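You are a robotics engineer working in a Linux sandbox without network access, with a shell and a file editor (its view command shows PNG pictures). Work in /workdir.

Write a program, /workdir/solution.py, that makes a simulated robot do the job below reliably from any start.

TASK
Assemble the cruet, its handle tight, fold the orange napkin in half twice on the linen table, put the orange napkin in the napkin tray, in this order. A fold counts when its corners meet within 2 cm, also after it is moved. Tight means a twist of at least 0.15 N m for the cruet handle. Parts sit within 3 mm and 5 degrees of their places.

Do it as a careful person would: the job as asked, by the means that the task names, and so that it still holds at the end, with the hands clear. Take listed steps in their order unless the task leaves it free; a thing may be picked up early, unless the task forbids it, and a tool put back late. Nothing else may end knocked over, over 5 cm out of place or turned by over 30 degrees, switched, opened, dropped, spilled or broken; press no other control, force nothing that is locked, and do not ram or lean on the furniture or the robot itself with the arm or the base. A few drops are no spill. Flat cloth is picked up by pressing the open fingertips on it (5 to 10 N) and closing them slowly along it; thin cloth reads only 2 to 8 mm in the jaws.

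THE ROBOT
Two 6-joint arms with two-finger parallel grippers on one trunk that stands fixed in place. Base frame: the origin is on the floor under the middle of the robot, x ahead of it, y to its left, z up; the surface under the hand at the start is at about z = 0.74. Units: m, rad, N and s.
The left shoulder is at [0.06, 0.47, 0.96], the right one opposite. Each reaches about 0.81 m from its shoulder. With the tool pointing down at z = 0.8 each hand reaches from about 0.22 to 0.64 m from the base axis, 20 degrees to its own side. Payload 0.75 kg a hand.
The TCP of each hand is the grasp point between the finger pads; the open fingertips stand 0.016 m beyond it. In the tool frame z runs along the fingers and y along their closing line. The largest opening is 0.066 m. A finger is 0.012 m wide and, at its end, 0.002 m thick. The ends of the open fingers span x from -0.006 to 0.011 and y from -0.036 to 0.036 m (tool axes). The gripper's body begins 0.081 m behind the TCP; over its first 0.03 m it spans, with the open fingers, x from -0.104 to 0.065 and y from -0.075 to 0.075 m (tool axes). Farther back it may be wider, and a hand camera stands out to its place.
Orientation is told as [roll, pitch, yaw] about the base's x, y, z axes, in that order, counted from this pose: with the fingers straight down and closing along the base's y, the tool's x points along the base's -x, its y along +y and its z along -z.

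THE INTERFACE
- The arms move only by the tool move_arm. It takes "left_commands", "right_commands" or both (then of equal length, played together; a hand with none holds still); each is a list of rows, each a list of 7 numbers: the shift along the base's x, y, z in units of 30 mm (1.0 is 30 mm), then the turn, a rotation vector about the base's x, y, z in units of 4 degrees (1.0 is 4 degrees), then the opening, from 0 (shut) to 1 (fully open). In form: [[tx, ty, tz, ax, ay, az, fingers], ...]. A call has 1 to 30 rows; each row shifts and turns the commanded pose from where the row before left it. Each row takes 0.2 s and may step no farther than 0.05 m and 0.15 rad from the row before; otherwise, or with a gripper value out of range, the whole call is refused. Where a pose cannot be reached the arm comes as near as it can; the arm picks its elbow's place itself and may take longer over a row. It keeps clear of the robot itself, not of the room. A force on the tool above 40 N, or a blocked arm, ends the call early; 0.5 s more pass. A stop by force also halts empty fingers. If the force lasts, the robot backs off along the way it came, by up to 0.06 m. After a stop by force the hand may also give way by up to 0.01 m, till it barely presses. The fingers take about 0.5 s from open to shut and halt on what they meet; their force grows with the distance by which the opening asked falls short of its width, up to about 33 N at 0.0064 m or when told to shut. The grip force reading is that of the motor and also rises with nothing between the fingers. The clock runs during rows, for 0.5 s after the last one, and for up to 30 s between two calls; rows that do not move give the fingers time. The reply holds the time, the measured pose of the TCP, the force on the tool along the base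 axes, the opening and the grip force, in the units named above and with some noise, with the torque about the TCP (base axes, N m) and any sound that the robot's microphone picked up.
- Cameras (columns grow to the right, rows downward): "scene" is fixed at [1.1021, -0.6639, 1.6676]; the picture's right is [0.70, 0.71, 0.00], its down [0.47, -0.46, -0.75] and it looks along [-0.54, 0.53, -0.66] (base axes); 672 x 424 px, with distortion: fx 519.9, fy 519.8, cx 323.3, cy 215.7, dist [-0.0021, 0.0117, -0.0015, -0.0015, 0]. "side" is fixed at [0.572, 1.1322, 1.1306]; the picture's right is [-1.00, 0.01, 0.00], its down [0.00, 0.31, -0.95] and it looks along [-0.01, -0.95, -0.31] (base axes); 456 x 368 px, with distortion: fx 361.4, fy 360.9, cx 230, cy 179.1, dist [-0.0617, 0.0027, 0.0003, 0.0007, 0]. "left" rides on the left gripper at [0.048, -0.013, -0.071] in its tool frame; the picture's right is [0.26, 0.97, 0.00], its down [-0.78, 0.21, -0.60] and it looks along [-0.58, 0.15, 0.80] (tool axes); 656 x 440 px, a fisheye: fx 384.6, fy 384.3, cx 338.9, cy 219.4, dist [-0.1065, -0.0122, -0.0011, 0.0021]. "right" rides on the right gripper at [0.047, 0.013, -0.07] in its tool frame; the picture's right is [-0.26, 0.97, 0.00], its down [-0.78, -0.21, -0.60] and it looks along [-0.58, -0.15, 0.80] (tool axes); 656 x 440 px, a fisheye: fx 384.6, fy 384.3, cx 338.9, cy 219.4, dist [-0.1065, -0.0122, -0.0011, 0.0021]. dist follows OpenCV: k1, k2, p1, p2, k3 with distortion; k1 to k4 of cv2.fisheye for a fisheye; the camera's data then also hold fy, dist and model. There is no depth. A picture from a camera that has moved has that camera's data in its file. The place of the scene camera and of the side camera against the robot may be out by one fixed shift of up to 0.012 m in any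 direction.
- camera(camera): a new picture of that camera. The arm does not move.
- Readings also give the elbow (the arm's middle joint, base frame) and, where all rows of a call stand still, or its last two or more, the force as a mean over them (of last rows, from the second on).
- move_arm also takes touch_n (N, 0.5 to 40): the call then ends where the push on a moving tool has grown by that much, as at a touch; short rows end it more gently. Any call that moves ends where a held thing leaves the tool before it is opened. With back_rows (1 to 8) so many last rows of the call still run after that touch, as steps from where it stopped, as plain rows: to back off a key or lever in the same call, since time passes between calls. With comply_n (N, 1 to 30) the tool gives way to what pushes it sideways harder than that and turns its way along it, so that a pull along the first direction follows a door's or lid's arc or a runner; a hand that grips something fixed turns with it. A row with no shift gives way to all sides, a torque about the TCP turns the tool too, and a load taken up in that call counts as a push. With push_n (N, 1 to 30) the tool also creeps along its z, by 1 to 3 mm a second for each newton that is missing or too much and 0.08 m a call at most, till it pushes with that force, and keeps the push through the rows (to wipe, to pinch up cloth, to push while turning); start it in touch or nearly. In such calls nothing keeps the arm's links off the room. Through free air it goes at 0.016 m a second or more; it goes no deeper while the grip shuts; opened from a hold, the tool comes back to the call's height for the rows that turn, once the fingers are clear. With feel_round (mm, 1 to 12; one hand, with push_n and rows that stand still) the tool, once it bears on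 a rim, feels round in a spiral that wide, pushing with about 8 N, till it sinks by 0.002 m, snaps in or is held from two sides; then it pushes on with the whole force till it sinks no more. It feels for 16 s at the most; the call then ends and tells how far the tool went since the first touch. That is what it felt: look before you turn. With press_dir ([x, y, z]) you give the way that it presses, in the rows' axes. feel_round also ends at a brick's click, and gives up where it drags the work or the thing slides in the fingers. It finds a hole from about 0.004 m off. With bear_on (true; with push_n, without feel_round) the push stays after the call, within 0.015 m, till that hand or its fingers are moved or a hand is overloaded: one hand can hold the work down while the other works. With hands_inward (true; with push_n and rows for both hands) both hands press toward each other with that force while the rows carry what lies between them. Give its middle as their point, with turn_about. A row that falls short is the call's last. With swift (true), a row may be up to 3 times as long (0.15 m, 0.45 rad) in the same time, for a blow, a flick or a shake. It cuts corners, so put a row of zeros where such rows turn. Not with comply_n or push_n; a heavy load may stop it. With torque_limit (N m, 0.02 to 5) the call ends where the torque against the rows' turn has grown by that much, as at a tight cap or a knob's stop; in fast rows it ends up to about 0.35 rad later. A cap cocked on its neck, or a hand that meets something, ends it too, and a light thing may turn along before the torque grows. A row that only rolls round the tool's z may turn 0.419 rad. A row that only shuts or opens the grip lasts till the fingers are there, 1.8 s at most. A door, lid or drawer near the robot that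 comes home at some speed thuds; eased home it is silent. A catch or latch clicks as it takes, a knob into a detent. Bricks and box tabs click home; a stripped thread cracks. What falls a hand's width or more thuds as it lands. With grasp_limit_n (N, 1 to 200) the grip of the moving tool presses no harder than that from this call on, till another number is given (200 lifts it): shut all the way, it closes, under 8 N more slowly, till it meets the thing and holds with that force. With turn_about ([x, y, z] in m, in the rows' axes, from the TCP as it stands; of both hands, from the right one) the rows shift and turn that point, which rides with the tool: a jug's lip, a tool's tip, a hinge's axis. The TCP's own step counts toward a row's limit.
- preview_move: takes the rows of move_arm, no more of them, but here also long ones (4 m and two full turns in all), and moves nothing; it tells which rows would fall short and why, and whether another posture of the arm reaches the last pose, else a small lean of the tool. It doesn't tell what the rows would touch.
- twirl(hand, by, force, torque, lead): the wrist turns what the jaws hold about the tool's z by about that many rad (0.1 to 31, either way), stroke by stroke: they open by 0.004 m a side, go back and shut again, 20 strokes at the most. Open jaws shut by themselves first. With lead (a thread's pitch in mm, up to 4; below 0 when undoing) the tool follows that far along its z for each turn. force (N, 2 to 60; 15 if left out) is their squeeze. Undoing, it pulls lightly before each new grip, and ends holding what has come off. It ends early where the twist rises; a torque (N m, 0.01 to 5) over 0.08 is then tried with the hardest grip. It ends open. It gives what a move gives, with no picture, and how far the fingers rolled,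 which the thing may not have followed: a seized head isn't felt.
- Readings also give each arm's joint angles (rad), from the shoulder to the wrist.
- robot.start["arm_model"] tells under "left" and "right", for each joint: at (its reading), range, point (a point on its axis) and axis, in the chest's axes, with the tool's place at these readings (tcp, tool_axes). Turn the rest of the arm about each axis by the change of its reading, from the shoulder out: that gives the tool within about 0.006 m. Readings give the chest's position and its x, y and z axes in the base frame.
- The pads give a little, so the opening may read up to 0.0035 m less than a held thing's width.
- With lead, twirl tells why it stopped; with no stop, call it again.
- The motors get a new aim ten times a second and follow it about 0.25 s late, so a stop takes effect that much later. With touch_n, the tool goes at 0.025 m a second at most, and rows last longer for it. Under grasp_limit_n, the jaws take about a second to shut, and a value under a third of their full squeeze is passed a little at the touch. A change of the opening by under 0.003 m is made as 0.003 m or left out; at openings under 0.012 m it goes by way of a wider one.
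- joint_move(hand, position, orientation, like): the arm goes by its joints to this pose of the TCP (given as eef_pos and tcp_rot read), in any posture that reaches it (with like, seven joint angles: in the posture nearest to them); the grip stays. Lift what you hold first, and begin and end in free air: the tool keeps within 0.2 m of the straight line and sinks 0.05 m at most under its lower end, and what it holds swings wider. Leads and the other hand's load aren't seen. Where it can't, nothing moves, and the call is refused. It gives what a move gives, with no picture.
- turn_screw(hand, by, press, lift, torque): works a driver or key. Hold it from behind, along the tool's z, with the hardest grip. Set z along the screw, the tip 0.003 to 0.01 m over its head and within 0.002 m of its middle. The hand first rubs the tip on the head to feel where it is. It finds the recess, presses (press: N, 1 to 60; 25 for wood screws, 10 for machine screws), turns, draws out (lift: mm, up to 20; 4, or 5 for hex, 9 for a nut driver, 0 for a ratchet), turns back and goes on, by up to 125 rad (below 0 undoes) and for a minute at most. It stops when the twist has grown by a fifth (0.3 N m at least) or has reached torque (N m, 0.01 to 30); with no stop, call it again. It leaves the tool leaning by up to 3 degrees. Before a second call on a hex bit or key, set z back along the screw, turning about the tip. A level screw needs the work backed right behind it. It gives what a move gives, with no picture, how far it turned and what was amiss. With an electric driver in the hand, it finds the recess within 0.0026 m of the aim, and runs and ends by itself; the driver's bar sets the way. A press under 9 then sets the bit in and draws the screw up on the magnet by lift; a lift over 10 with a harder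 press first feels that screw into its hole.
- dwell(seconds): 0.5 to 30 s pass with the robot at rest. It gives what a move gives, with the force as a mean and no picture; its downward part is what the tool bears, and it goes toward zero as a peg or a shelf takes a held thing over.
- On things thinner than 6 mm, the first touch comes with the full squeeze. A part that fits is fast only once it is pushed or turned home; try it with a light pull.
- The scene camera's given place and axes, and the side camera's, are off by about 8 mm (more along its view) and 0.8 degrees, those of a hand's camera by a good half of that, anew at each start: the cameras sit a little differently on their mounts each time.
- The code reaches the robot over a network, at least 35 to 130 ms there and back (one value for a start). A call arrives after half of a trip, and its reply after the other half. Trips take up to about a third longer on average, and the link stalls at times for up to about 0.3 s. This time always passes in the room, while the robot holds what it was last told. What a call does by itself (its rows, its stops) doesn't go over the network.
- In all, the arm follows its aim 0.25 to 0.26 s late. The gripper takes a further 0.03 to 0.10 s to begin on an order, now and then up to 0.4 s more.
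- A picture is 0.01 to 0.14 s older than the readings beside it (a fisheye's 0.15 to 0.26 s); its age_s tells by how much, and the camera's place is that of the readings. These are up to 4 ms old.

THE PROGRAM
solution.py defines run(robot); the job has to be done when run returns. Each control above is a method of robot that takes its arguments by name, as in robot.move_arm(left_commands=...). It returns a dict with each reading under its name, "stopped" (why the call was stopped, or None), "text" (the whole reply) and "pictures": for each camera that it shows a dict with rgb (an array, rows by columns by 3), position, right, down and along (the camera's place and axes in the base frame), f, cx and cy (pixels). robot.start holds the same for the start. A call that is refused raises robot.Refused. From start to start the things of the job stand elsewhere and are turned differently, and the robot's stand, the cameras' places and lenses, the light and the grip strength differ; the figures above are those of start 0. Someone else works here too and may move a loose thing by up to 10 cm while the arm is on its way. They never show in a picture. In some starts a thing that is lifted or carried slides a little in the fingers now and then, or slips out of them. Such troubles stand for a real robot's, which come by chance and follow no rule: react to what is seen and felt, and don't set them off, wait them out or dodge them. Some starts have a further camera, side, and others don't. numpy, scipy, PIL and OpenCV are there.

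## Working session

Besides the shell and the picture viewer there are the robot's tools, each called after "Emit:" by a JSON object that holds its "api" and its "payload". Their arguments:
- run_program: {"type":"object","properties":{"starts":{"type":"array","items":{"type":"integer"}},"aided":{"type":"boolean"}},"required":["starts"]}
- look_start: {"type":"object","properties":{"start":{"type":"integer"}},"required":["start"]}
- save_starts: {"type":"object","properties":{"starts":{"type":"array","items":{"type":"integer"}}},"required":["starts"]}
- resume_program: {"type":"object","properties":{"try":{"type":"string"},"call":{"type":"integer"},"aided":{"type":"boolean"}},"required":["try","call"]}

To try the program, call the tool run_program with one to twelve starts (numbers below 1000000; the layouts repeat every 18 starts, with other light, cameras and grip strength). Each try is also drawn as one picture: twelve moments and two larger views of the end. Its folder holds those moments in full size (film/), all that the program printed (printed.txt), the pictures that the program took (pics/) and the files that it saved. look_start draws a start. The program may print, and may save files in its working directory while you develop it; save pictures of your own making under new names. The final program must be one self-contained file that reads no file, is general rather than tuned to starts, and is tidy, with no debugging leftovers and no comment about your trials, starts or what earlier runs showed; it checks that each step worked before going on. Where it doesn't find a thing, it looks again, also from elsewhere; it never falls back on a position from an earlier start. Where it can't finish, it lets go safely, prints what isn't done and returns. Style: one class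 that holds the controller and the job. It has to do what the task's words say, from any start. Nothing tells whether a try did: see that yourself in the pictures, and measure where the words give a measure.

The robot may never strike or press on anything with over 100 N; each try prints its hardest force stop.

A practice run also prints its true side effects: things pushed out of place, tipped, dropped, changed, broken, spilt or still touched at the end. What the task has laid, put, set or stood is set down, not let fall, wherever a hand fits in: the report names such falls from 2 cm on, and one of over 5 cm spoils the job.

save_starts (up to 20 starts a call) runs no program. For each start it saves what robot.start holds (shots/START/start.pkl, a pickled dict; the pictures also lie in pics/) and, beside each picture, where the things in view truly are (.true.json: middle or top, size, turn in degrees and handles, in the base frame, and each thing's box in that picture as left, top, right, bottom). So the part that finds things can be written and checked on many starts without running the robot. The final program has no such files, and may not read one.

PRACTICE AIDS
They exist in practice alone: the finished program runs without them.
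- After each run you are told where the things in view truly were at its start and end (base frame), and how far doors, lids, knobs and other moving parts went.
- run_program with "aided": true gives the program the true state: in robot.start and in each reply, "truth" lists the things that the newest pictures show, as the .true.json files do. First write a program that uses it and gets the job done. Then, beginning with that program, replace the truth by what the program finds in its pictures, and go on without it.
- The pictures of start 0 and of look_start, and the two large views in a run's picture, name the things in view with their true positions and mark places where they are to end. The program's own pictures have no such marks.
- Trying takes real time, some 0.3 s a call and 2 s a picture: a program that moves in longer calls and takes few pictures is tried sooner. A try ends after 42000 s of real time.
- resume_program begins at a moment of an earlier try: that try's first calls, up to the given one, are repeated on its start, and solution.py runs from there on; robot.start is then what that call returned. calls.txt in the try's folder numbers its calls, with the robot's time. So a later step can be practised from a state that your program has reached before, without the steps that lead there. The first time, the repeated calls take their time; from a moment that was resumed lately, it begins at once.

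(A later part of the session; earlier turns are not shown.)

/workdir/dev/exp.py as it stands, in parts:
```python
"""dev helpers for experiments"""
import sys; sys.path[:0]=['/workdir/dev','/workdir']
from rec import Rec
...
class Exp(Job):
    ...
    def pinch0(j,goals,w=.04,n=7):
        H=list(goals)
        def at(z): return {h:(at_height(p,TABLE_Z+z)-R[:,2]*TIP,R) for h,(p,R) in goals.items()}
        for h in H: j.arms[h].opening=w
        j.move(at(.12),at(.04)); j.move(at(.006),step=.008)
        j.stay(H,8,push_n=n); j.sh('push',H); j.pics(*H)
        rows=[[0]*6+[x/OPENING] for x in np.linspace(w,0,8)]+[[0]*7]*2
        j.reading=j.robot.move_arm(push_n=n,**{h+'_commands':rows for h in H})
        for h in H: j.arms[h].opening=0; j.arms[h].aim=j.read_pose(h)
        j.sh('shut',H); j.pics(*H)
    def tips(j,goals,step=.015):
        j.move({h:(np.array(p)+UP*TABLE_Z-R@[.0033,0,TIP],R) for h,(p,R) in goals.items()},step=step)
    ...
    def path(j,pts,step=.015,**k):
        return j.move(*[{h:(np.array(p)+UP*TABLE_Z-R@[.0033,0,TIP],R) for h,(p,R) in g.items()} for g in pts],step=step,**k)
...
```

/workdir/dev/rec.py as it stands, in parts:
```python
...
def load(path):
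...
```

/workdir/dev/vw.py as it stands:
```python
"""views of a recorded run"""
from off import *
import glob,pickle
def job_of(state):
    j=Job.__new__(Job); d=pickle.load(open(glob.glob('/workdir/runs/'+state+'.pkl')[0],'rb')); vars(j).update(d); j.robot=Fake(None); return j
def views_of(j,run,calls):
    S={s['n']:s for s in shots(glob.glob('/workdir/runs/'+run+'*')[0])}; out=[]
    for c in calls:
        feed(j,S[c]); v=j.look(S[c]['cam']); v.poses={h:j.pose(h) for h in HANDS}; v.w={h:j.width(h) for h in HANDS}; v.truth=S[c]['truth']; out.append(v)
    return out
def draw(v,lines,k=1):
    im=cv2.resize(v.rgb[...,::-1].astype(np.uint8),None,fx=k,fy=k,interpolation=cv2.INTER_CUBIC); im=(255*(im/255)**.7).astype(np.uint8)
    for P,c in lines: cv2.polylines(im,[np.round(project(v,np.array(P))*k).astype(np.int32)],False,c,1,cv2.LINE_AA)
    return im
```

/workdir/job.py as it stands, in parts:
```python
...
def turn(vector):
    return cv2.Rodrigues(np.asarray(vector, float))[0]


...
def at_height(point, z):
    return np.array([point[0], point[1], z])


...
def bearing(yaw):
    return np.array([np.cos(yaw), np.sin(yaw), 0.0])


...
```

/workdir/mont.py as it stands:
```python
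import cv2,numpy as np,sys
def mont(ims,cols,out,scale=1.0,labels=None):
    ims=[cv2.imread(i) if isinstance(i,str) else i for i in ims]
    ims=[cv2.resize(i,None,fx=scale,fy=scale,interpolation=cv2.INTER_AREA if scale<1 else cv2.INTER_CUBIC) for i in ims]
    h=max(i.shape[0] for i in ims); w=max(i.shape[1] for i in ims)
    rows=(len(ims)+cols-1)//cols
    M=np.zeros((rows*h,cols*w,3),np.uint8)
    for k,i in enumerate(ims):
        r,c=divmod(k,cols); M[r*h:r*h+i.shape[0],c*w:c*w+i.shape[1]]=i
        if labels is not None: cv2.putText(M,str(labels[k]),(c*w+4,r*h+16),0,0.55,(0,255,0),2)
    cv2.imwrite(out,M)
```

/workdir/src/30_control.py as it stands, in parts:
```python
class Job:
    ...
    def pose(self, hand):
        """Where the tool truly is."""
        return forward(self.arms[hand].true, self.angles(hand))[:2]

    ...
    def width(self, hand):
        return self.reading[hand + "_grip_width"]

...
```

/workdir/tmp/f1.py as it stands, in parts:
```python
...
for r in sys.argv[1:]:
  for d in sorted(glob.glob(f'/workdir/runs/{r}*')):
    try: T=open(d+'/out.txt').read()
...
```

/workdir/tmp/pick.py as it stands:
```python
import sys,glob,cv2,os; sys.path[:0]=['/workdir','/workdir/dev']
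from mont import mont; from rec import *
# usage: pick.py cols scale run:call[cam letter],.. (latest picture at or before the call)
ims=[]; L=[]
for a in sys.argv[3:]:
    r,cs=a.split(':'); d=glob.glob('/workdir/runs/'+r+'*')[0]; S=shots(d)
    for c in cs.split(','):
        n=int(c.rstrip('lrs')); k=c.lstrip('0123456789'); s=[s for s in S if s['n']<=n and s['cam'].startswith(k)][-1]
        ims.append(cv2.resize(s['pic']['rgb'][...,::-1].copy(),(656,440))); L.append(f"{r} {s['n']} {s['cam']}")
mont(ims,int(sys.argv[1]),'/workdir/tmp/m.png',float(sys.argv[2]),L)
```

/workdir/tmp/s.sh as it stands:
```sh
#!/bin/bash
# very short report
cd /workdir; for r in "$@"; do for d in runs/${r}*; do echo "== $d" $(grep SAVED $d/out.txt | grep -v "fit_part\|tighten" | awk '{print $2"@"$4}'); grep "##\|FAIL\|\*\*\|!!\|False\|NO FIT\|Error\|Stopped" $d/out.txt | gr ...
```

```bash
cd /workdir && sed -i 's/\\|bread\\|/\\|bread\\|0.080 -> False\\|/' tmp/s.sh; for s in 27 28 30; do echo == $s; sed -n '/## fold1/,$p' runs/178_start$s/out.txt | grep -v "SAVED\|unmoved\|!!\|tray 0\|^\[0" | cut -c1-170; done; grep -h "0.220\|0.180\|0.155\| tighten ->" runs/178*/out.txt | cut -c1-150
```

```text
== 27
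[301] ## fold1 0-3[-3,5] 1-2[-6,7] z [2,1,1,1] gap 9 top 14
[307] found [[398,116],[300,-28],[602,-212],[710,-66]] size [389,190] yaw -0.57 fill 0.87 err [1,6]
[313] found [[396,116],[300,-28],[600,-210],[710,-88]] size [387,188] yaw -0.56 fill 0.88 err [1,9]
[315] fit 1.17 moved [1,4] 0 true
[322] shut w[78,403] l 
[327] fit 0.96 moved [-2,-12] 25 true 0[0,5] 3[12,-4]
[330] margin 25 moved 0 tip [23,24,9] 0[11,1,29] 3[22,-7,18]
  ** [332] out of reach, approached as far as the arm can: row 6 (row 6: the arm would meet the robot's body; short by 0. right hand out of reach, approached as far as th
[333] shut w[74,19] r 0[-10,2,-31] 3[14,1,-26]
[336] drop w[74,19] l  at[23,132,39] [[349,4,1],[360,11,1]]
[343] fit 0.78 moved [-6,-18] 150 true
[348] margin 28 moved -10 tip [22,-24,7]
[349] shut w[19,19] l 
[358] fit 0.91 moved [27,-9] 0 true 1[-15,-2] 2[-3,6]
[362] fit 0.99 moved [-1,4] 54 true 1[-14,-3] 2[-3,5]
[364] drop w[19,22] r 0[-10,-1,-29] 3[13,-2,-26] at[-21,24,11] l  at[-24,136,8] [[-7,-3,1],[6,6,1]]
[367] ## fold2 span 0.120 3-2[-11,-8] 0-2[4,4] 1-2[-10,-10] z [8,1,1,4] gap 21 top 24
[373] found [[338,40],[320,-134],[530,-136],[528,12]] size [213,182] yaw -0.07 fill 0.85 err [7]
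[382] found [[338,40],[322,-136],[530,-136],[528,12]] size [214,182] yaw -0.06 fill 0.84 err [7]
[389] shut w[396,85] r 
[390] ## held3 3-2[-11,-8] 0-2[5,4] 1-2[-10,-10] z [8,1,1,4] gap 22 top 23
[395] margin 28 moved -17 tip [28,-86,8]
[396] shut w[22,81] l 
[398] drop w[22,81] r  at[-135,124,19] 
[403] ## held4 3-2[-12,-7] 0-2[4,6] 1-2[-11,-11] z [9,1,1,4] gap 24 top 30
[406] drop w[22,500] l  at[-131,498,18] 
[411] ## tray 3-2[-14,-4] 0-2[5,10] 1-2[-10,-3] z [13,6,6,8] gap 24 top 25
[417] found [[374,412],[370,234],[558,264],[554,408]] size [196,186] yaw 0.0 fill 0.9 err [24]
The cruet is assembled and the folded napkin lies in its tray.
== 28
[297] ## fold1 0-3[-3,-1] 1-2[2,4] z [1,2,1,1] gap 5 top 6
[303] found [[408,118],[318,-26],[606,-220],[704,-84]] size [365,181] yaw -0.6 fill 0.96 err [8,9]
[309] found [[408,118],[318,-26],[606,-222],[706,-84]] size [366,182] yaw -0.6 fill 0.96 err [8,9]
[311] fit 1.12 moved [3,0] 25 true
[320] shut w[54,405] l 
[325] fit 1.12 moved [-13,-5] -75 true 0[3,-5] 3[6,-4]
[328] margin 29 moved 0 tip [22,24,8] 0[16,-13,28] 3[20,-13,22]
[330] shut w[53,19] r 0[1,0,-39] 3[9,3,-35]
[333] drop w[53,19] l  at[15,121,39] [[350,28,2],[355,27,1]]
[340] fit 1.09 moved [-5,-3] 75 true
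[343] margin 22 moved 0 tip [21,-24,8]
[344] shut w[20,19] l 
[352] fit 1.09 moved [19,-15] -42 true 1[-6,0] 2[-1,-1]
[356] fit 1.33 moved [5,14] 120 true 1[-8,-1] 2[-3,-2]
[358] drop w[20,20] r 0[2,1,-37] 3[9,0,-34] at[-23,25,13] l  at[-24,134,6] [[3,3,2],[8,2,1]]
[361] ## fold2 span 0.113 3-2[-8,-13] 0-2[0,-8] 1-2[-3,0] z [3,2,1,3] gap 16 top 20
[367] found [[342,12],[346,-156],[524,-152],[510,26]] size [185,188] yaw 0.01 fill 0.96 err [4]
[376] found [[340,10],[348,-158],[524,-152],[508,26]] size [185,186] yaw 0.02 fill 0.97 err [4]
[385] shut w[401,95] r 
[386] ## held3 3-2[-9,-14] 0-2[0,-8] 1-2[-3,0] z [4,2,1,3] gap 16 top 26
[391] margin 22 moved -35 tip [28,-85,8]
[392] shut w[26,92] l 
[394] drop w[26,92] r  at[-123,107,20] 
[399] ## held4 3-2[-11,-10] 0-2[0,-6] 1-2[-3,0] z [4,2,1,3] gap 15 top 31
[402] drop w[24,496] l  at[-117,510,15] 
[407] ## tray 3-2[-12,-5] 0-2[0,-2] 1-2[-2,3] z [9,7,6,8] gap 13 top 27
[413] found [[376,420],[366,242],[544,242],[562,410]] size [190,189] yaw -0.06 fill 0.93 err [9]
The cruet is assembled and the folded napkin lies in its tray.
== 30
[359] ## fold1 0-3[-6,-4] 1-2[0,-1] z [1,1,1,1] gap 7 top 5
[365] found [[402,108],[316,-38],[616,-226],[708,-78]] size [368,182] yaw -0.56 fill 0.96 err [3,4]
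[371] found [[402,108],[316,-40],[616,-228],[706,-78]] size [368,182] yaw -0.56 fill 0.96 err [2,3]
[373] fit 1.09 moved [-2,3] 50 true
[380] shut w[84,402] l 
[385] fit 1.15 moved [-5,-12] 50 true 0[2,8] 3[3,1]
[390] margin 26 moved 12 tip [23,24,9] 0[11,18,29] 3[21,-2,22]
[392] shut w[22,22] r 0[-11,-7,-18] 3[19,-7,-19]
[395] drop w[22,22] l  at[18,129,39] [[354,2,2],[354,0,1]]
[402] fit 0.93 moved [-1,-20] 150 true
[407] margin 24 moved -12 tip [22,-24,8]
[408] shut w[22,22] l 
[418] fit 1.05 moved [24,-11] -42 true 1[-7,1] 2[0,2]
[422] fit 1.18 moved [-6,-2] -24 true 1[-7,1] 2[0,2]
[424] drop w[22,24] r 0[-9,-2,-22] 3[15,-2,-23] at[-22,21,7] l  at[-24,148,7] [[-4,1,1],[3,2,1]]
[427] ## fold2 span 0.130 3-2[-12,-8] 0-2[-1,16] 1-2[-6,-2] z [5,1,1,3] gap 27 top 21
[433] found [[366,46],[330,-136],[510,-152],[538,18]] size [188,193] yaw -0.18 fill 0.92 err [3]
[442] found [[368,48],[330,-130],[510,-152],[538,18]] size [189,186] yaw -0.17 fill 0.94 err [3]
[450] shut w[402,88] r 
[451] ## held3 3-2[-13,-5] 0-2[0,18] 1-2[-6,-1] z [5,1,1,3] gap 26 top 31
[456] margin 24 moved -36 tip [29,-86,9]
[457] shut w[30,80] l 
[459] drop w[30,80] r  at[-119,124,20] 
[464] ## held4 3-2[-17,1] 0-2[-3,25] 1-2[-6,-2] z [5,1,1,4] gap 28 top 36
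[467] drop w[28,496] l  at[-194,480,15] 
[472] ## tray 3-2[-19,2] 0-2[1,28] 1-2[-5,1] z [10,7,6,9] gap 33 top 23
[478] found [[358,420],[350,236],[532,262],[530,408]] size [189,192] yaw -0.03 fill 0.92 err [4]
The cruet is assembled and the folded napkin lies in its tray.
[261-274] turn_handle (491.7 -322.9 809.4) 0.220 -> True w0.0372
[189-275] tighten -> None (0, 'true(0.0 0.0 0.0) tilt0', [([0.49, -0.327, 0.831], -53.0), ([0.49, -0.327, 0.783], -92.0)])
   ## creep [-41,-30] fold at [180,180] tips [63,162] [56,-153]
[203-215] turn_handle (486.3 -326.8 812.1) 0.220 -> True w0.0364
[149-216] tighten -> None (0, 'true(0.0 0.0 0.0) tilt0', [([0.489, -0.32, 0.831], -54.0), ([0.489, -0.32, 0.783], -93.0)])
[208-220] turn_handle (484.5 -326.3 810.5) 0.220 -> True w0.0374
[151-221] tighten -> None (0, 'true(0.0 0.0 0.0) tilt0', [([0.487, -0.328, 0.831], -55.0), ([0.487, -0.328, 0.783], -95.0)])
[204-215] turn_handle (490.2 -321.8 812.3) 0.220 -> True w0.0374
[152-216] tighten -> None (0, 'true(0.0 0.0 0.0) tilt0', [([0.494, -0.32, 0.831], -56.0), ([0.494, -0.32, 0.783], -90.0)])
[250-261] turn_handle (489.0 -322.6 810.4) 0.220 -> True w0.0374
[192-262] tighten -> None (0, 'true(0.0 0.0 0.0) tilt0', [([0.492, -0.322, 0.831], -50.0), ([0.492, -0.322, 0.783], -90.0)])
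```

```bash
cd /workdir && grep -v SAVED runs/178_start26/out.txt | sed -n '/pick oregano/,$p' | cut -c1-160 | head -36; grep -c . runs/178_start26/out.txt; grep SAVED runs/178_start26/out.txt | tail -1
```

```text
[90-95] pick oregano -> True w0.0357 fit(429.7 -448.1 742.9) s0.89 n188 c0.00
  ** [96] stopped in row 14 (right hand): the held thing left the tool; the commanded pose is now the measured one
  !! [96] oregano pot (433.0 -450.0 775.0) -> (468.0 -284.0 786.0) -88.0 tilt 62
[95-97] insert oregano -> False (-0.8 -0.1 88.2)
[102-116] take_stock ->  
[101-116] sits oregano -> False seen(4.0 -1.0 0.3) true(13.3 6.7 -7.0) tilt62
[118-132] take_stock ->  
[134-148] take_stock ->  
[150-164] take_stock ->  
[166-180] take_stock ->  
[116-180] pick oregano -> False w0.0585 fit(560.4 -292.5 767.3) s0.23 n129 c0.00
[185-199] take_stock ->  
[184-199] sits oregano -> False seen(2.7 -2.0 12.2) true(13.3 6.7 -7.0) tilt62
[201-215] take_stock ->  
[217-231] take_stock ->  
[233-247] take_stock ->  
[249-263] take_stock ->  
[199-263] pick oregano -> False w0.0585 fit(457.1 -347.3 768.6) s0.57 n178 c0.00
[268-282] take_stock ->  
[267-282] sits oregano -> False seen(2.6 -1.9 12.8) true(13.3 6.7 -7.0) tilt62
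[284-298] take_stock ->  
[300-314] take_stock ->  
[316-330] take_stock ->  
[332-346] take_stock ->  
[282-346] pick oregano -> False w0.0585 fit(457.4 -347.0 769.3) s0.52 n186 c0.00
[351-365] take_stock ->  
[350-365] sits oregano -> False seen(-3.1 -28.1 13.3) true(13.3 6.7 -7.0) tilt62
[367-381] take_stock ->  
[383-397] take_stock ->  
[399-413] take_stock ->  
[415-429] take_stock ->  
[365-429] pick oregano -> False w0.0585 fit(456.9 -346.9 769.0) s0.55 n185 c0.00
[434-448] take_stock ->  
[433-448] sits oregano -> False seen(9.0 3.5 0.5) true(13.3 6.7 -7.0) tilt62
[450-464] take_stock ->  
[466-480] take_stock ->  
73
SAVED fit_part90 call 90
```

```bash
cd /workdir; rm -f tmp/m.png; python3 tmp/pick.py 4 0.6 178_start30:384l,385r,388r,390r 178_start27:326l,327r,330r,343l 178_start28:324l,325r,328r,340l
```

```text
(no output)
```

View /workdir/tmp/m.png

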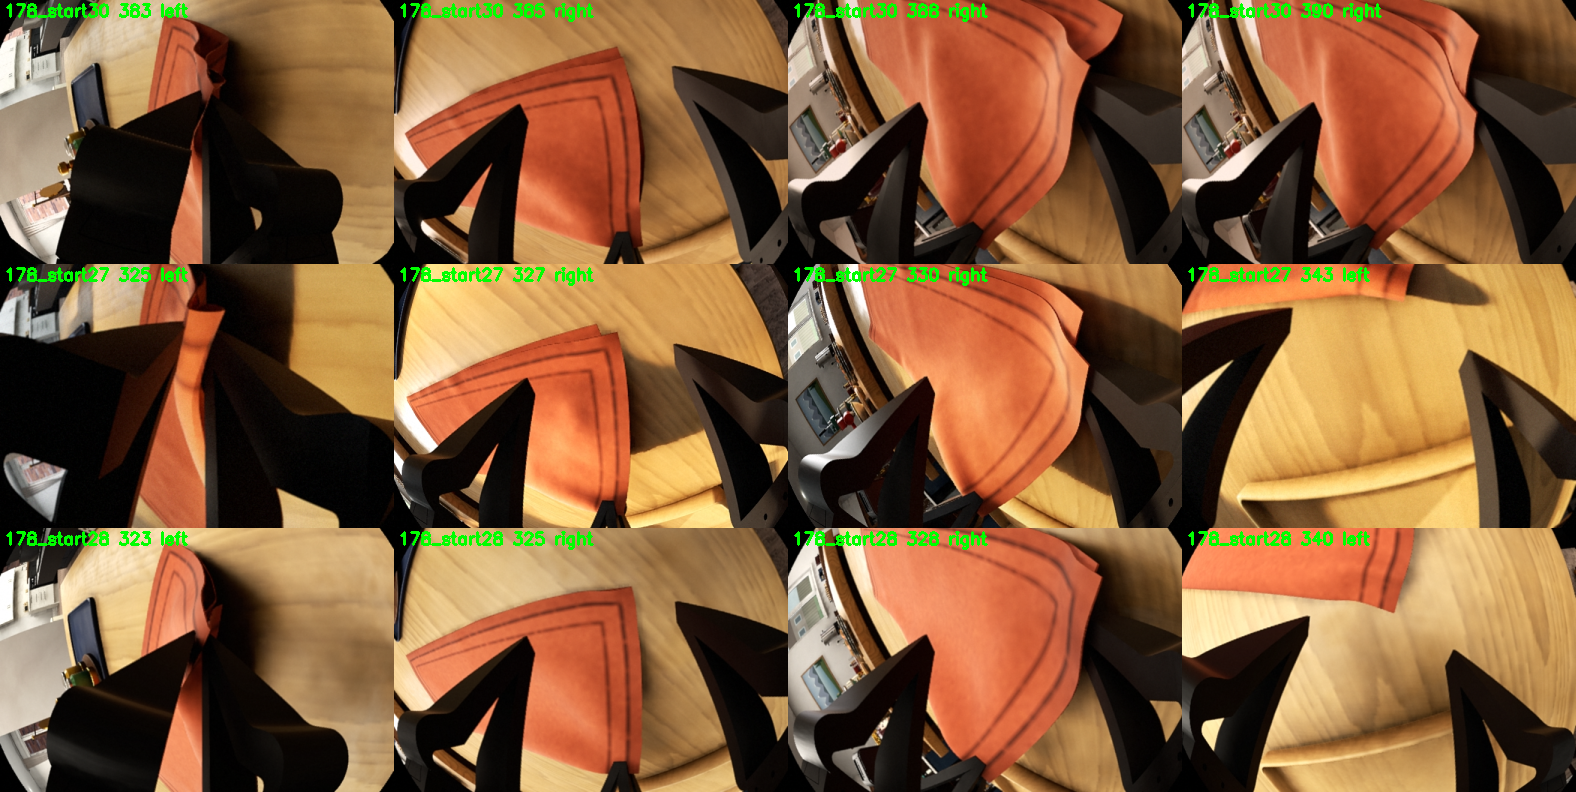

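```bash
cd /workdir && cat > tmp/sc2.py <<'E'
import sys,re; sys.path[:0]=['/workdir','/workdir/dev']
from vw import *
R=[]
for r in sys.argv[1:]:
  for d in sorted(glob.glob(f'/workdir/runs/{r}*')):
    name=d.split('/')[-1]
    try: T=open(d+'/out.txt').read(); j=job_of(name+'/pair')
    except: continue
    T=T[T.find('## fold1')+1:]; n=int(re.search(r'\[(\d+)\] shut',T)[1]); f=j.args[0]
    L=[e[2] for e in load(d) if e[0]=='move_arm' and n-4<=e[2]['n']<=n]; k=max(i for i,e in enumerate(L) if e['left_grip_width']>.05); o=[]
    for e in (L[k],L[-1]):
        j.reading=e; p,t=j.pose('left'); w=j.width('left'); tip=j.tips('left'); pin=(tip-t[:,1]*w/2-at_height(f.origin,.74))@turn(UP*f.yaw)
        o.append('pin %4.0f %5.1f %4.1f tilt %5.0f F %5.1f Tx %5.2f'%(*pin*1e3,-t[2,1]*1e3,e['left_wrist_force'][2],np.array(e['left_wrist_torque'])@bearing(f.yaw)))
    R.append((w,name[-11:].replace('start',''),*o,len(L)-k))
for w,*x in sorted(R): print('%.1f'%(w*1e3),*x,sep=' | ')
E
python3 tmp/sc2.py 142 143 154 17[4-8]
```

```text
1.9 | 154_28 | pin   18 -48.0  0.1 tilt   -17 F   7.3 Tx -0.10 | pin   19 -48.1  0.5 tilt    21 F   7.0 Tx  0.09 | 2
2.3 | 142_34 | pin   17 -47.5  1.4 tilt    14 F   8.5 Tx -0.09 | pin   17 -46.4  1.5 tilt    47 F   7.6 Tx  0.01 | 2
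2.4 | 142_23 | pin   17 -48.1  2.2 tilt    14 F   8.5 Tx -0.11 | pin   16 -47.4  1.8 tilt    47 F   7.4 Tx  0.04 | 2
2.4 | 143_20 | pin   17 -48.5  2.2 tilt    15 F   7.2 Tx -0.08 | pin   18 -47.7  2.2 tilt    52 F   6.5 Tx  0.10 | 2
2.5 | 143_22 | pin   17 -48.8  1.3 tilt    14 F   8.1 Tx -0.12 | pin   18 -49.1  1.0 tilt    54 F   6.4 Tx  0.08 | 2
2.5 | 154_24 | pin   19 -46.9  2.4 tilt   -15 F   6.7 Tx -0.11 | pin   17 -47.7  2.1 tilt    25 F   5.1 Tx  0.08 | 2
3.2 | 154_20 | pin   18 -48.5  2.6 tilt   -11 F   8.0 Tx -0.11 | pin   18 -48.9  2.6 tilt    23 F   6.0 Tx  0.06 | 2
3.2 | 175_20 | pin   20 -52.1  2.6 tilt     5 F   9.2 Tx -0.12 | pin   20 -51.4  2.7 tilt    28 F   6.3 Tx  0.02 | 2
3.2 | 178_20 | pin   19 -49.8  2.5 tilt     5 F   7.0 Tx -0.06 | pin   20 -49.7  2.2 tilt    31 F   6.3 Tx  0.04 | 2
3.2 | 178_22 | pin   16 -49.0  0.4 tilt    -2 F   7.0 Tx -0.11 | pin   19 -49.3  0.5 tilt    35 F   4.1 Tx  0.00 | 2
3.4 | 154_25 | pin   17 -47.7  2.4 tilt   -14 F   9.5 Tx -0.19 | pin   17 -47.4  2.8 tilt    19 F   6.1 Tx  0.06 | 2
4.6 | 142_21 | pin   18 -47.6  1.9 tilt    13 F   7.2 Tx -0.09 | pin   19 -49.2  2.0 tilt    52 F   6.4 Tx  0.02 | 2
5.4 | 178_28 | pin   19 -49.0 -0.4 tilt    -2 F   6.9 Tx -0.08 | pin   21 -50.1 -0.3 tilt    33 F   6.3 Tx  0.13 | 2
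5.6 | 142_30 | pin   19 -48.6  1.3 tilt    10 F   5.9 Tx -0.07 | pin   20 -52.4  1.5 tilt    52 F   6.1 Tx  0.08 | 2
5.8 | 176_28 | pin   16 -48.7 -0.2 tilt     1 F   7.9 Tx -0.22 | pin   17 -50.9  0.3 tilt    32 F   6.3 Tx  0.06 | 2
6.0 | 174_28 | pin   16 -48.0 -0.0 tilt    -0 F   9.1 Tx -0.12 | pin   18 -50.1  0.3 tilt    33 F   5.9 Tx  0.07 | 2
6.5 | 142_19 | pin   19 -48.1  2.8 tilt    11 F   7.8 Tx -0.03 | pin   19 -50.3  2.8 tilt    54 F   7.9 Tx  0.07 | 2
7.8 | 178_27 | pin   18 -50.5  3.1 tilt     5 F   7.8 Tx -0.12 | pin   17 -56.4  3.5 tilt    32 F   7.4 Tx -0.04 | 2
8.1 | 143_18 | pin   20 -50.4  3.9 tilt    13 F   8.3 Tx -0.06 | pin   21 -52.6  3.6 tilt    55 F   7.4 Tx  0.06 | 2
8.1 | 143_27 | pin   19 -49.4  3.0 tilt    15 F   8.4 Tx -0.08 | pin   22 -51.9  3.0 tilt    48 F   7.9 Tx  0.05 | 2
8.4 | 143_30 | pin   16 -48.6  1.9 tilt    11 F   7.3 Tx -0.06 | pin   16 -53.4  2.1 tilt    53 F   4.8 Tx  0.05 | 2
8.4 | 177_20 | pin   20 -50.7  2.3 tilt     2 F   8.4 Tx -0.09 | pin   20 -52.7  2.5 tilt    34 F   6.2 Tx  0.05 | 2
8.4 | 178_30 | pin   19 -50.2  2.1 tilt    -1 F   5.4 Tx  0.02 | pin   20 -52.9  2.0 tilt    31 F   4.9 Tx  0.08 | 2
```

```bash
cd /workdir && cat src/70_napkin.py
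```

```text
    # ---- Taking hold of cloth ----

    def press(self, hand, pose):
        """Go down from a pose until the fingertips press with about 7 N; returns the place that they are kept from."""
        self.settle(hand, pose, TIPS, 0.0015)
        level, depth = self.tips(hand)[2], 0.012
        for _ in range(4):
            self.lower(hand, depth, step=0.004)
            level -= depth
            depth = 0.0045 - (self.tips(hand)[2] - level)
            if depth < 0.0008:
                break
        return at_height(self.tips(hand), level)

    def outward(self, hand, place):
        return bearing(heading(place - self.arms[hand].true.points[0]))

    def shut(self, hand, poses, openings):
        """Shut the fingers slowly on the napkin while the hand goes through poses."""
        self.taken[hand] = poses[-1]
        if self.follow({hand: poses}, rest=5, openings=openings):
            self.set_opening([hand], 0, rows=6)

    def pinch(self, hand, poses, openings, give=0.0):
        """Press the fingertips down from the first pose and shut them slowly, along the others."""
        (place, tool), self.arms[hand].opening = poses[0], openings[0]
        self.move({hand: (place + 0.06 * UP, tool)})
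        self.check_unmoved([hand])
        self.move({hand: (place + 0.005 * UP, tool)}, step=0.02)
        shift = self.press(hand, poses[0]) - place - tool @ TIPS + give - 0.003 * self.outward(hand, place)
        self.shut(hand, [(place + shift, tool) for place, tool in poses], openings)
        self.check_hold([hand])

    def nip(self, hand, spot, yaw):
        """Pinch up a pleat that runs along yaw."""
        self.pinch(hand, [self.tips_at(hand, spot + 0.009 * UP, pointing_down(yaw))] * 7, np.linspace(0.044, 0, 7))

    def scoop(self, hand, spot, yaw, tilts):
        """Take up an edge on the left of yaw: one finger rests on a spot while the other sweeps the edge up to it."""
        openings = np.linspace(0.064, 0, 9)
        poses = [self.tips_at(hand, off(Record(origin=spot, yaw=yaw), 0, opening / 2, 0.01),
                              turn(-tilt * bearing(yaw)) @ pointing_down(yaw))
                 for opening, tilt in zip(openings, np.linspace(*tilts, 9))]
        self.pinch(hand, poses, openings, 0.003 * bearing(yaw - np.pi / 2))

    def spade_pose(self, hand, corner, style, ahead, aside, height=0.006, progress=1.0, swivel=0.0):
        """The pose with one finger slanting above the other, the lower one's tip ahead and inboard of a corner."""
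        side, (slant, roll) = SIDE[hand], [np.interp(progress, (0, 1), angles) for angles in (style.slants, style.rolls)]
        tool = pitched(hand, corner.yaw - side * (slant + swivel), style.pitch - swivel / 8, 0.0, style.spin - side * roll)
        tips = off(corner, ahead, -side * aside, height) + (style.opening / 2 + 0.002) * upper_side(tool)
        return tips - tool @ TIPS, tool

    def slip_under(self, hand, corner, style, entry):
        """Slip the lower finger under a raised edge, so far from its corner, and slide it to where it is to grip."""
        self.arms[hand].opening = style.opening
        goals = [{hand: self.spade_pose(hand, corner, style, *point)} for point in (
            (-0.02, entry - 0.008, 0.035, 0), (-0.022, entry, style.height, 0), (0.018, entry, style.height, 0),
            (0.018, max(entry - 0.04, style.grip[1]), 0.006, 0.67), style.grip)]
        self.move(*goals[:2])
        self.move(*goals[2:], step=0.01)

    def margin(self, hand, corner, style):
        """How far the cloth reaches outward from the lower finger; somewhat too far if its edge is out of sight."""
        (ahead, aside), outward = style.grip, np.arange(0, 0.045, 0.001)
        line = np.array([[off(corner, ahead + 0.01, SIDE[hand] * (out - aside), 0.007) for out in outward]])
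        votes = cloth_votes(self.look(hand), line)[0]
        return outward[votes > 0].max(initial=0 if (votes < 0).any() else aside + 0.012)

    def grip_corner(self, hand, corner, style):
        """Shift along the edge that lies on the lower finger until its corner is where it should be, and grip."""
        for _ in range(4):
            excess = self.margin(hand, corner, style) - style.grip[1]
            shift = excess if abs(excess) > 0.0055 else 0.0
            if shift:
                corner.origin = off(corner, 0, SIDE[hand] * shift)
                self.move({hand: self.spade_pose(hand, corner, style, *style.grip)}, step=0.005)
            if shift <= 0:
                break
        self.grips[hand] = Record(margin=style.grip[1] + excess - shift, spin=style.spin)
        self.shut_on_lower_finger(hand, corner, style)

    def shut_on_lower_finger(self, hand, corner, style):
        place, tool = self.spade_pose(hand, corner, style, *style.grip, swivel=style.swivel)
        if style.swivel:
            self.move({hand: (place, tool)}, step=0.01)
        openings = np.linspace(style.opening, 0, 7)
        self.shut(hand, [(place + (opening - style.opening) / 2 * upper_side(tool), tool) for opening in openings], openings)

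    def hover(self, hand, corner, style, height):
        spot = off(corner, 0, SIDE[hand] * (height - 0.05), height)
        self.move({hand: self.holding(hand, spot, pitched(hand, corner.yaw, 0.15, style.lean, style.spin))}, step=0.035)

    def find_corner(self, hand, corner, style):
        """The place of a corner, seen from close above."""
        side, self.arms[hand].opening = SIDE[hand], OPENING
        self.hover(hand, corner, style, 0.06)
        seen = fit_edges([self.look(hand)], corner, [(0.06, 0), (0, 0), (0, -0.04 * side)][::side], 0.05, 0.5)
        if not seen:
            raise Missed("a corner of the napkin is not where it should be")
        return seen.origin

    def take_corner(self, hand, corner, raised, style):
        """Grip a corner flat, by way of a point of its hem that the other hand has raised; returns the corner."""
        for closeness in (1.0, 0.85):
            place = self.find_corner(hand, corner, style)
            corner = Record(origin=place, yaw=heading(raised - place) + SIDE[hand] * np.pi / 2)
            self.check_hold(set(HANDS) - {hand})
            self.slip_under(hand, corner, style, norm((raised - place)[:2]) - closeness * style.gap)
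            self.grip_corner(hand, corner, style)
            if self.holds_cloth(hand):
                return corner
            self.lift_off([hand])
        raise Missed("a corner of the napkin could not be gripped")

    def holding(self, hand, spot, tool, way=None):
        """The pose with the fingertips at a spot, leaning that way, or from the shoulder, as far as it takes to reach."""
        axis = np.cross(self.outward(hand, spot) if way is None else way, UP)
        poses = [(spot - leaning @ TIPS, leaning) for leaning in (turn(lean * axis) @ tool for lean in np.arange(0, 1.1, 0.03))]
        return next((pose for pose in poses if self.reaches(hand, pose)), poses[-1])

    def holds_cloth(self, hand):
        return 0.0008 < self.width(hand) < 0.014

    def check_hold(self, hands):
        if not all(map(self.holds_cloth, hands)):
            raise Missed("the napkin is not in the fingers")

    def drop_flaps(self, poses, way, width):
        """Open the hands with the fingers on the cloth's side at rest, so that the held corners fall flat that way."""
        openings = np.linspace(0, width, 5)
        paths = {}
        for hand, (place, tool) in poses.items():
            aside = at_height(tool[:, 1] * np.sign(tool[:, 1] @ way), abs(tool[2, 1]))
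            paths[hand] = [self.holding(hand, place + tool @ TIPS + opening / 2 * aside, tool) for opening in openings]
        self.follow(paths, rest=3, openings=openings)
        self.lift_off(poses, 0.004 * way)

    def lift_off(self, hands, shift=0.0):
        self.move(*[{hand: self.holding(hand, self.tips(hand) + shift + rise * UP, self.pose(hand)[1]) for hand in hands}
                    for rise in (0.005, 0.08)], step=0.015)

    def let_go(self, hands):
        self.set_opening(hands, 0.06)
        self.lift_off(hands)

    def set_down(self):
        """Take what the hands hold of the napkin back to where they took it, let it go and draw the hands out."""
        poses = {hand: (place + 0.025 * UP, tool) for hand, (place, tool) in self.taken.items()
                 if self.arms[hand].opening == 0 and self.holds_cloth(hand)}
        for hand in set(HANDS) - set(poses):
            self.draw_out(hand)
        if poses:
            self.move(poses, step=0.015)
            self.set_opening(poses, 0.055)
        for hand in poses:
            self.draw_out(hand)

    def draw_out(self, hand):
        self.lift_off([hand], -0.045 * at_height(self.pose(hand)[1][:, 2], 0))

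    # ---- Folding the napkin ----

    def slide_napkin(self, hem):
        """Draw the open napkin by its leading half until its near hem lies where both hands can slip under it."""
        def at(hand, frame, height):
            spot = off(frame, 0.255 if shift[0] > -0.015 else 0.06, 0.135 * SIDE[hand], height)
            return self.tips_at(hand, spot, pointing_down(heading(self.outward(hand, spot))))

        shift, spin = OPEN_HEM.origin - hem.origin, OPEN_HEM.yaw - hem.yaw
        self.set_opening(HANDS, 0.015, rows=1)
        self.move({hand: at(hand, hem, 0.07) for hand in HANDS})
        self.check_unmoved(HANDS)
        self.move({hand: at(hand, hem, 0.02) for hand in HANDS})
        frames = [Record(origin=hem.origin + t * shift, yaw=hem.yaw + t * spin) for t in np.linspace(0, 1, 20)]
        levels = {hand: self.press(hand, at(hand, hem, 0.01))[2] - TABLE_Z for hand in HANDS}
        self.follow({hand: [at(hand, frame, levels[hand]) for frame in frames] for hand in HANDS}, push_n=4)
        self.lift_off(HANDS)

    def take_hem(self, hem):
        """Take the near hem by its corners: each hand in turn raises it for the other."""
        self.nip("left", off(hem, 0.012), hem.yaw)
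        tool = turn(-0.65 * bearing(hem.yaw)) @ pointing_down(hem.yaw - 0.25)
        self.move({"left": self.holding("left", off(hem, 0.02, 0, 0.06), tool)}, step=0.015)
        corner = Record(origin=off(hem, -0.015, -0.135), yaw=hem.yaw - 0.1)
        self.take_corner("right", corner, off(hem, 0.008), UNDER_PLEAT)
        self.let_go(["left"])
        corner = Record(origin=off(hem, -0.02, 0.13), yaw=hem.yaw + 0.1)
        self.hover("left", corner, UNDER_CORNER, 0.1)
        self.move({"right": self.holding("right", RAISED_CORNER, pitched("right", 0.3, -0.1, 0.3))})
        self.take_corner("left", corner, RAISED_CORNER - [0.022, 0, 0], UNDER_CORNER)

    def off_centre(self):
        """How far left of the held hem's middle the middle between the hands is."""
        return (self.grips["right"].margin - self.grips["left"].margin) / 2

    def hem_poses(self, hem, ahead, height, pitch=0.0, lean=0.28):
        """Poses that hold the hem by its corners, ahead of the line on which it is to lie."""
        return {hand: self.holding(hand, off(hem, ahead, self.off_centre() + SIDE[hand] * self.span / 2, height),
                                   pitched(hand, hem.yaw, pitch, lean, grip.spin), bearing(hem.yaw) if pitch < 0 else None)
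                for hand, grip in self.grips.items()}

    def lower_hem(self, hem, by_corners=True):
        """The hem that lies on the table under the hands, found by its corners or else by its line alone."""
        views = [self.look(camera) for camera in ("scene", *HANDS)]
        if by_corners:
            return fit_edges(views, hem, [(0.04, HALF), (0, HALF), (0, -HALF), (0.04, -HALF)], 0.03, 0.12) or hem
        line = fit_edges(views, hem, [(0, HALF - 0.02), (0, 0.02 - HALF)], 0.03, 0.08) or hem
        return Record(origin=off(hem, (line.origin - hem.origin) @ bearing(line.yaw)), yaw=line.yaw)

    def stretch(self, hem, length, *point):
        """Part the hands until the edge between them holds them back."""
        for self.span in length - sum(grip.margin for grip in self.grips.values()) + np.arange(-0.012, 0.05, 0.007):
            self.move(self.hem_poses(hem, *point), step=0.018, rest=2)
            lag = self.span - norm(self.tips("left") - self.tips("right"))
            if lag > 0.005:
                break
        self.span -= lag - 0.002
        self.check_hold(HANDS)

    def hang(self):
        """Lift the napkin over the place where it is to lie."""
        self.stretch(OPEN_HEM, 2 * HALF, 0.05, 0.13)
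        self.move(self.hem_poses(OPEN_HEM, 0.09, 0.35), self.hem_poses(FOLDED_HEM, -0.02, 0.35), step=0.02, rest=10)

    def lay_leg(self, hem, leg):
        """Lead the held hem along a leg that is aimed at the lower hem; returns the last poses."""
        aim = Record(origin=off(hem, *CREEP[:2]), yaw=hem.yaw + CREEP[2])
        path = [self.hem_poses(aim, *point) for point in leg]
        self.move(*path, step=0.012)
        self.check_hold(HANDS)
        return path[-1]

    def lay_folded(self):
        """Lay the lower half of the hanging napkin down and bring the upper half back, anew if that drags it along."""
        hem = Record(origin=off(FOLDED_HEM, 0.003, -0.008), yaw=FOLDED_HEM.yaw + 0.015)
        self.lay_leg(hem, LAYING_OUT)
        hem = self.lower_hem(hem, by_corners=False)
        for leg in (LAYING_BACK, LAYING_ANEW, LAYING_ANEW):
            self.lay_leg(hem, leg)
            before = self.lower_hem(hem)
            poses = self.lay_leg(before, LAYING_DOWN)
            limit = Record(origin=off(before, -0.014), yaw=before.yaw)
            hem = self.lower_hem(limit)
            if all((off(hem, 0, left) - limit.origin) @ bearing(limit.yaw) > -0.001 for left in (-HALF, HALF)):
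                break
        self.drop_flaps(poses, -bearing(before.yaw), 0.04)

    def take_pair(self, fold, pair):
        """The left hand scoops up the fold and raises the strip's end for the right to grip its two open corners."""
        fold.origin, (depth, tilts) = self.find_corner("left", fold, UNDER_PAIR), next(self.bites)
        self.scoop("left", off(fold, 0.017, -depth), fold.yaw, tilts)
        top, tool = off(fold, 0.023, -0.016 - depth, 0.058), turn(-0.8 * bearing(fold.yaw)) @ pointing_down(fold.yaw)
        self.move({"left": self.holding("left", top, tool)}, step=0.015)
        self.check_lifted("left", off(fold, 0.012, -0.04), off(fold, 0.012, -0.075))
        pair.origin = self.take_corner("right", pair, top - 0.02 * bearing(fold.yaw), UNDER_FOLD).origin

    def take_fold(self, fold, pair):
        """The left hand lets the fold go and grips its corner flat, by way of the hem that the right now raises."""
        tool = pitched("right", pair.yaw + UNDER_FOLD.slants[1] + UNDER_FOLD.swivel, 0.7, 0.0, -0.1)
        poses = {"left": self.holding("left", off(fold, 0.015, -0.055, 0.04), self.pose("left")[1])}
        self.move({"right": self.holding("right", off(pair, *UNDER_FOLD.grip, 0.02), tool), **poses}, step=0.01)
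        self.drop_flaps(poses, bearing(fold.yaw + np.pi / 2), 0.05)
        fold = Record(origin=off(fold, -0.015, -0.01), yaw=fold.yaw)
        self.hover("left", fold, UNDER_PAIR, 0.08)
        self.move({"right": self.holding("right", off(pair, 0.024, 0.046, 0.06), tool)}, step=0.01)
        self.check_lifted("right", off(pair, 0.025, 0.015), off(pair, 0.025, 0.045))
        self.take_corner("left", fold, off(pair, 0.004, 0.046), UNDER_PAIR)

    def far_end(self, end, radius):
        """The strip's end that lies on the table, found by its two free corners."""
        half = STRIP / 2
        views, pair = [self.look(camera) for camera in ("scene", *HANDS)], Record(origin=off(end, 0, -half), yaw=end.yaw)
        pair = fit_edges(views, pair, [(-0.08, 0), (0, 0), (0, 0.16)], radius, 4 * radius) or pair
        return Record(origin=off(pair, 0.003, 0.021 + self.span / 2 - self.off_centre()), yaw=pair.yaw + 0.01)

    def flip_end(self):
        """Draw the strip within reach by its near end and turn that end over onto the far one."""
        end = FAR_END
        self.stretch(end, STRIP, -0.17, 0.09, 0.2, 0.42)
        for leg, radius in zip(FLIPPING, (0.0, 0.07, 0.03)):
            self.check_hold(HANDS)
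            end = self.far_end(end, radius) if radius else end
            self.move(*[self.hem_poses(end, *point, 0.42) for point in leg], step=0.012)
        self.drop_flaps(self.hem_poses(end, *FLIPPING[-1][-1], 0.42), bearing(end.yaw), 0.04)

    def near_hem(self):
        napkin = self.find_napkin(SPREAD)
        return Record(origin=napkin.corners[:2].mean(0), yaw=heading(napkin.corners[0] - napkin.corners[1]) - np.pi / 2)

    def first_fold(self):
        hem = self.near_hem()
        for slack in (0.015, 0.03):
            if norm(hem.origin - OPEN_HEM.origin) > slack or abs(hem.yaw - OPEN_HEM.yaw) > 3.5 * slack:
                self.slide_napkin(hem)
                hem = self.near_hem()
        self.take_hem(hem)
        self.hang()
        self.lay_folded()
        self.find_napkin(HALVED)

    def second_fold(self):
        strip = self.find_napkin(HALVED)
        fold, pair = [Record(origin=corner, yaw=strip.yaw) for corner in strip.corners[:2]]
        self.take_pair(fold, pair)
        self.take_fold(fold, pair)
        self.flip_end()
        self.find_napkin(QUARTERED)

    # ---- Putting the napkin away ----

    def take_side(self, square):
        """Grip all layers flat at the middle of the first fold, which the right hand raises by the second."""
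        spine = Record(origin=square.corners[0], yaw=square.yaw)
        side = Record(origin=off(spine, HALF), yaw=spine.yaw - np.pi / 2)
        self.scoop("right", off(spine, 0.045, -0.028), spine.yaw + np.pi / 2, (0.04, 0.08))
        self.move({"right": self.holding("right", off(spine, 0.04, -0.035, 0.055), pitched("right", spine.yaw, 0.55, 0.4))}, step=0.01)
        self.move({"left": self.spade_pose("left", side, UNDER_SIDE, -0.08, 0.06, 0.12)}, step=0.035)
        self.slip_under("left", side, UNDER_SIDE, 0.105)
        self.move({"right": self.holding("right", off(spine, 0.04, -0.035, 0.02), pitched("right", spine.yaw, 0.55, 0.4))}, step=0.01)
        self.shut_on_lower_finger("left", side, UNDER_SIDE)
        self.check_hold(["left"])
        self.drop_flaps({"right": self.pose("right")}, -bearing(spine.yaw), 0.05)
        self.move({"right": self.holding("right", off(spine, 0, -0.25, 0.22), pointing_down(0.9))}, step=0.04)
        return side

    def lay_in_tray(self, side, tray):
        """Draw the folded napkin over the tray's rim and lay it down on the floor of the tray."""
        def at(spot, yaw, pitch):
            return {"left": self.holding("left", spot, pitched("left", yaw, pitch, 0.0, UNDER_SIDE.spin))}

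        path = [at(off(tray, ahead, 0, height), tray.yaw - np.pi, pitch) for ahead, height, pitch in CARRYING]
        self.move(at(self.tips("left") + 0.03 * UP, side.yaw, 0.7), *path, step=0.012)
        self.drop_flaps(path[-1], bearing(tray.yaw), 0.03)

    def put_away(self):
        tray = self.find_tray()
        side = self.take_side(self.find_napkin(QUARTERED))
        again = square_rim([self.look("scene")], tray.origin)
        if again and again.merit > SURE and norm(again.origin - tray.origin) > 0.012:
            tray = again
        self.lay_in_tray(side, tray)
        inside = (self.find_napkin(QUARTERED).points - tray.origin) @ turn(UP * tray.yaw)[:, :2]
        if np.mean(np.abs(inside).max(1) < RIM / 2) < 0.95:
            raise Unfinished("the napkin is not within the tray's rim")
```

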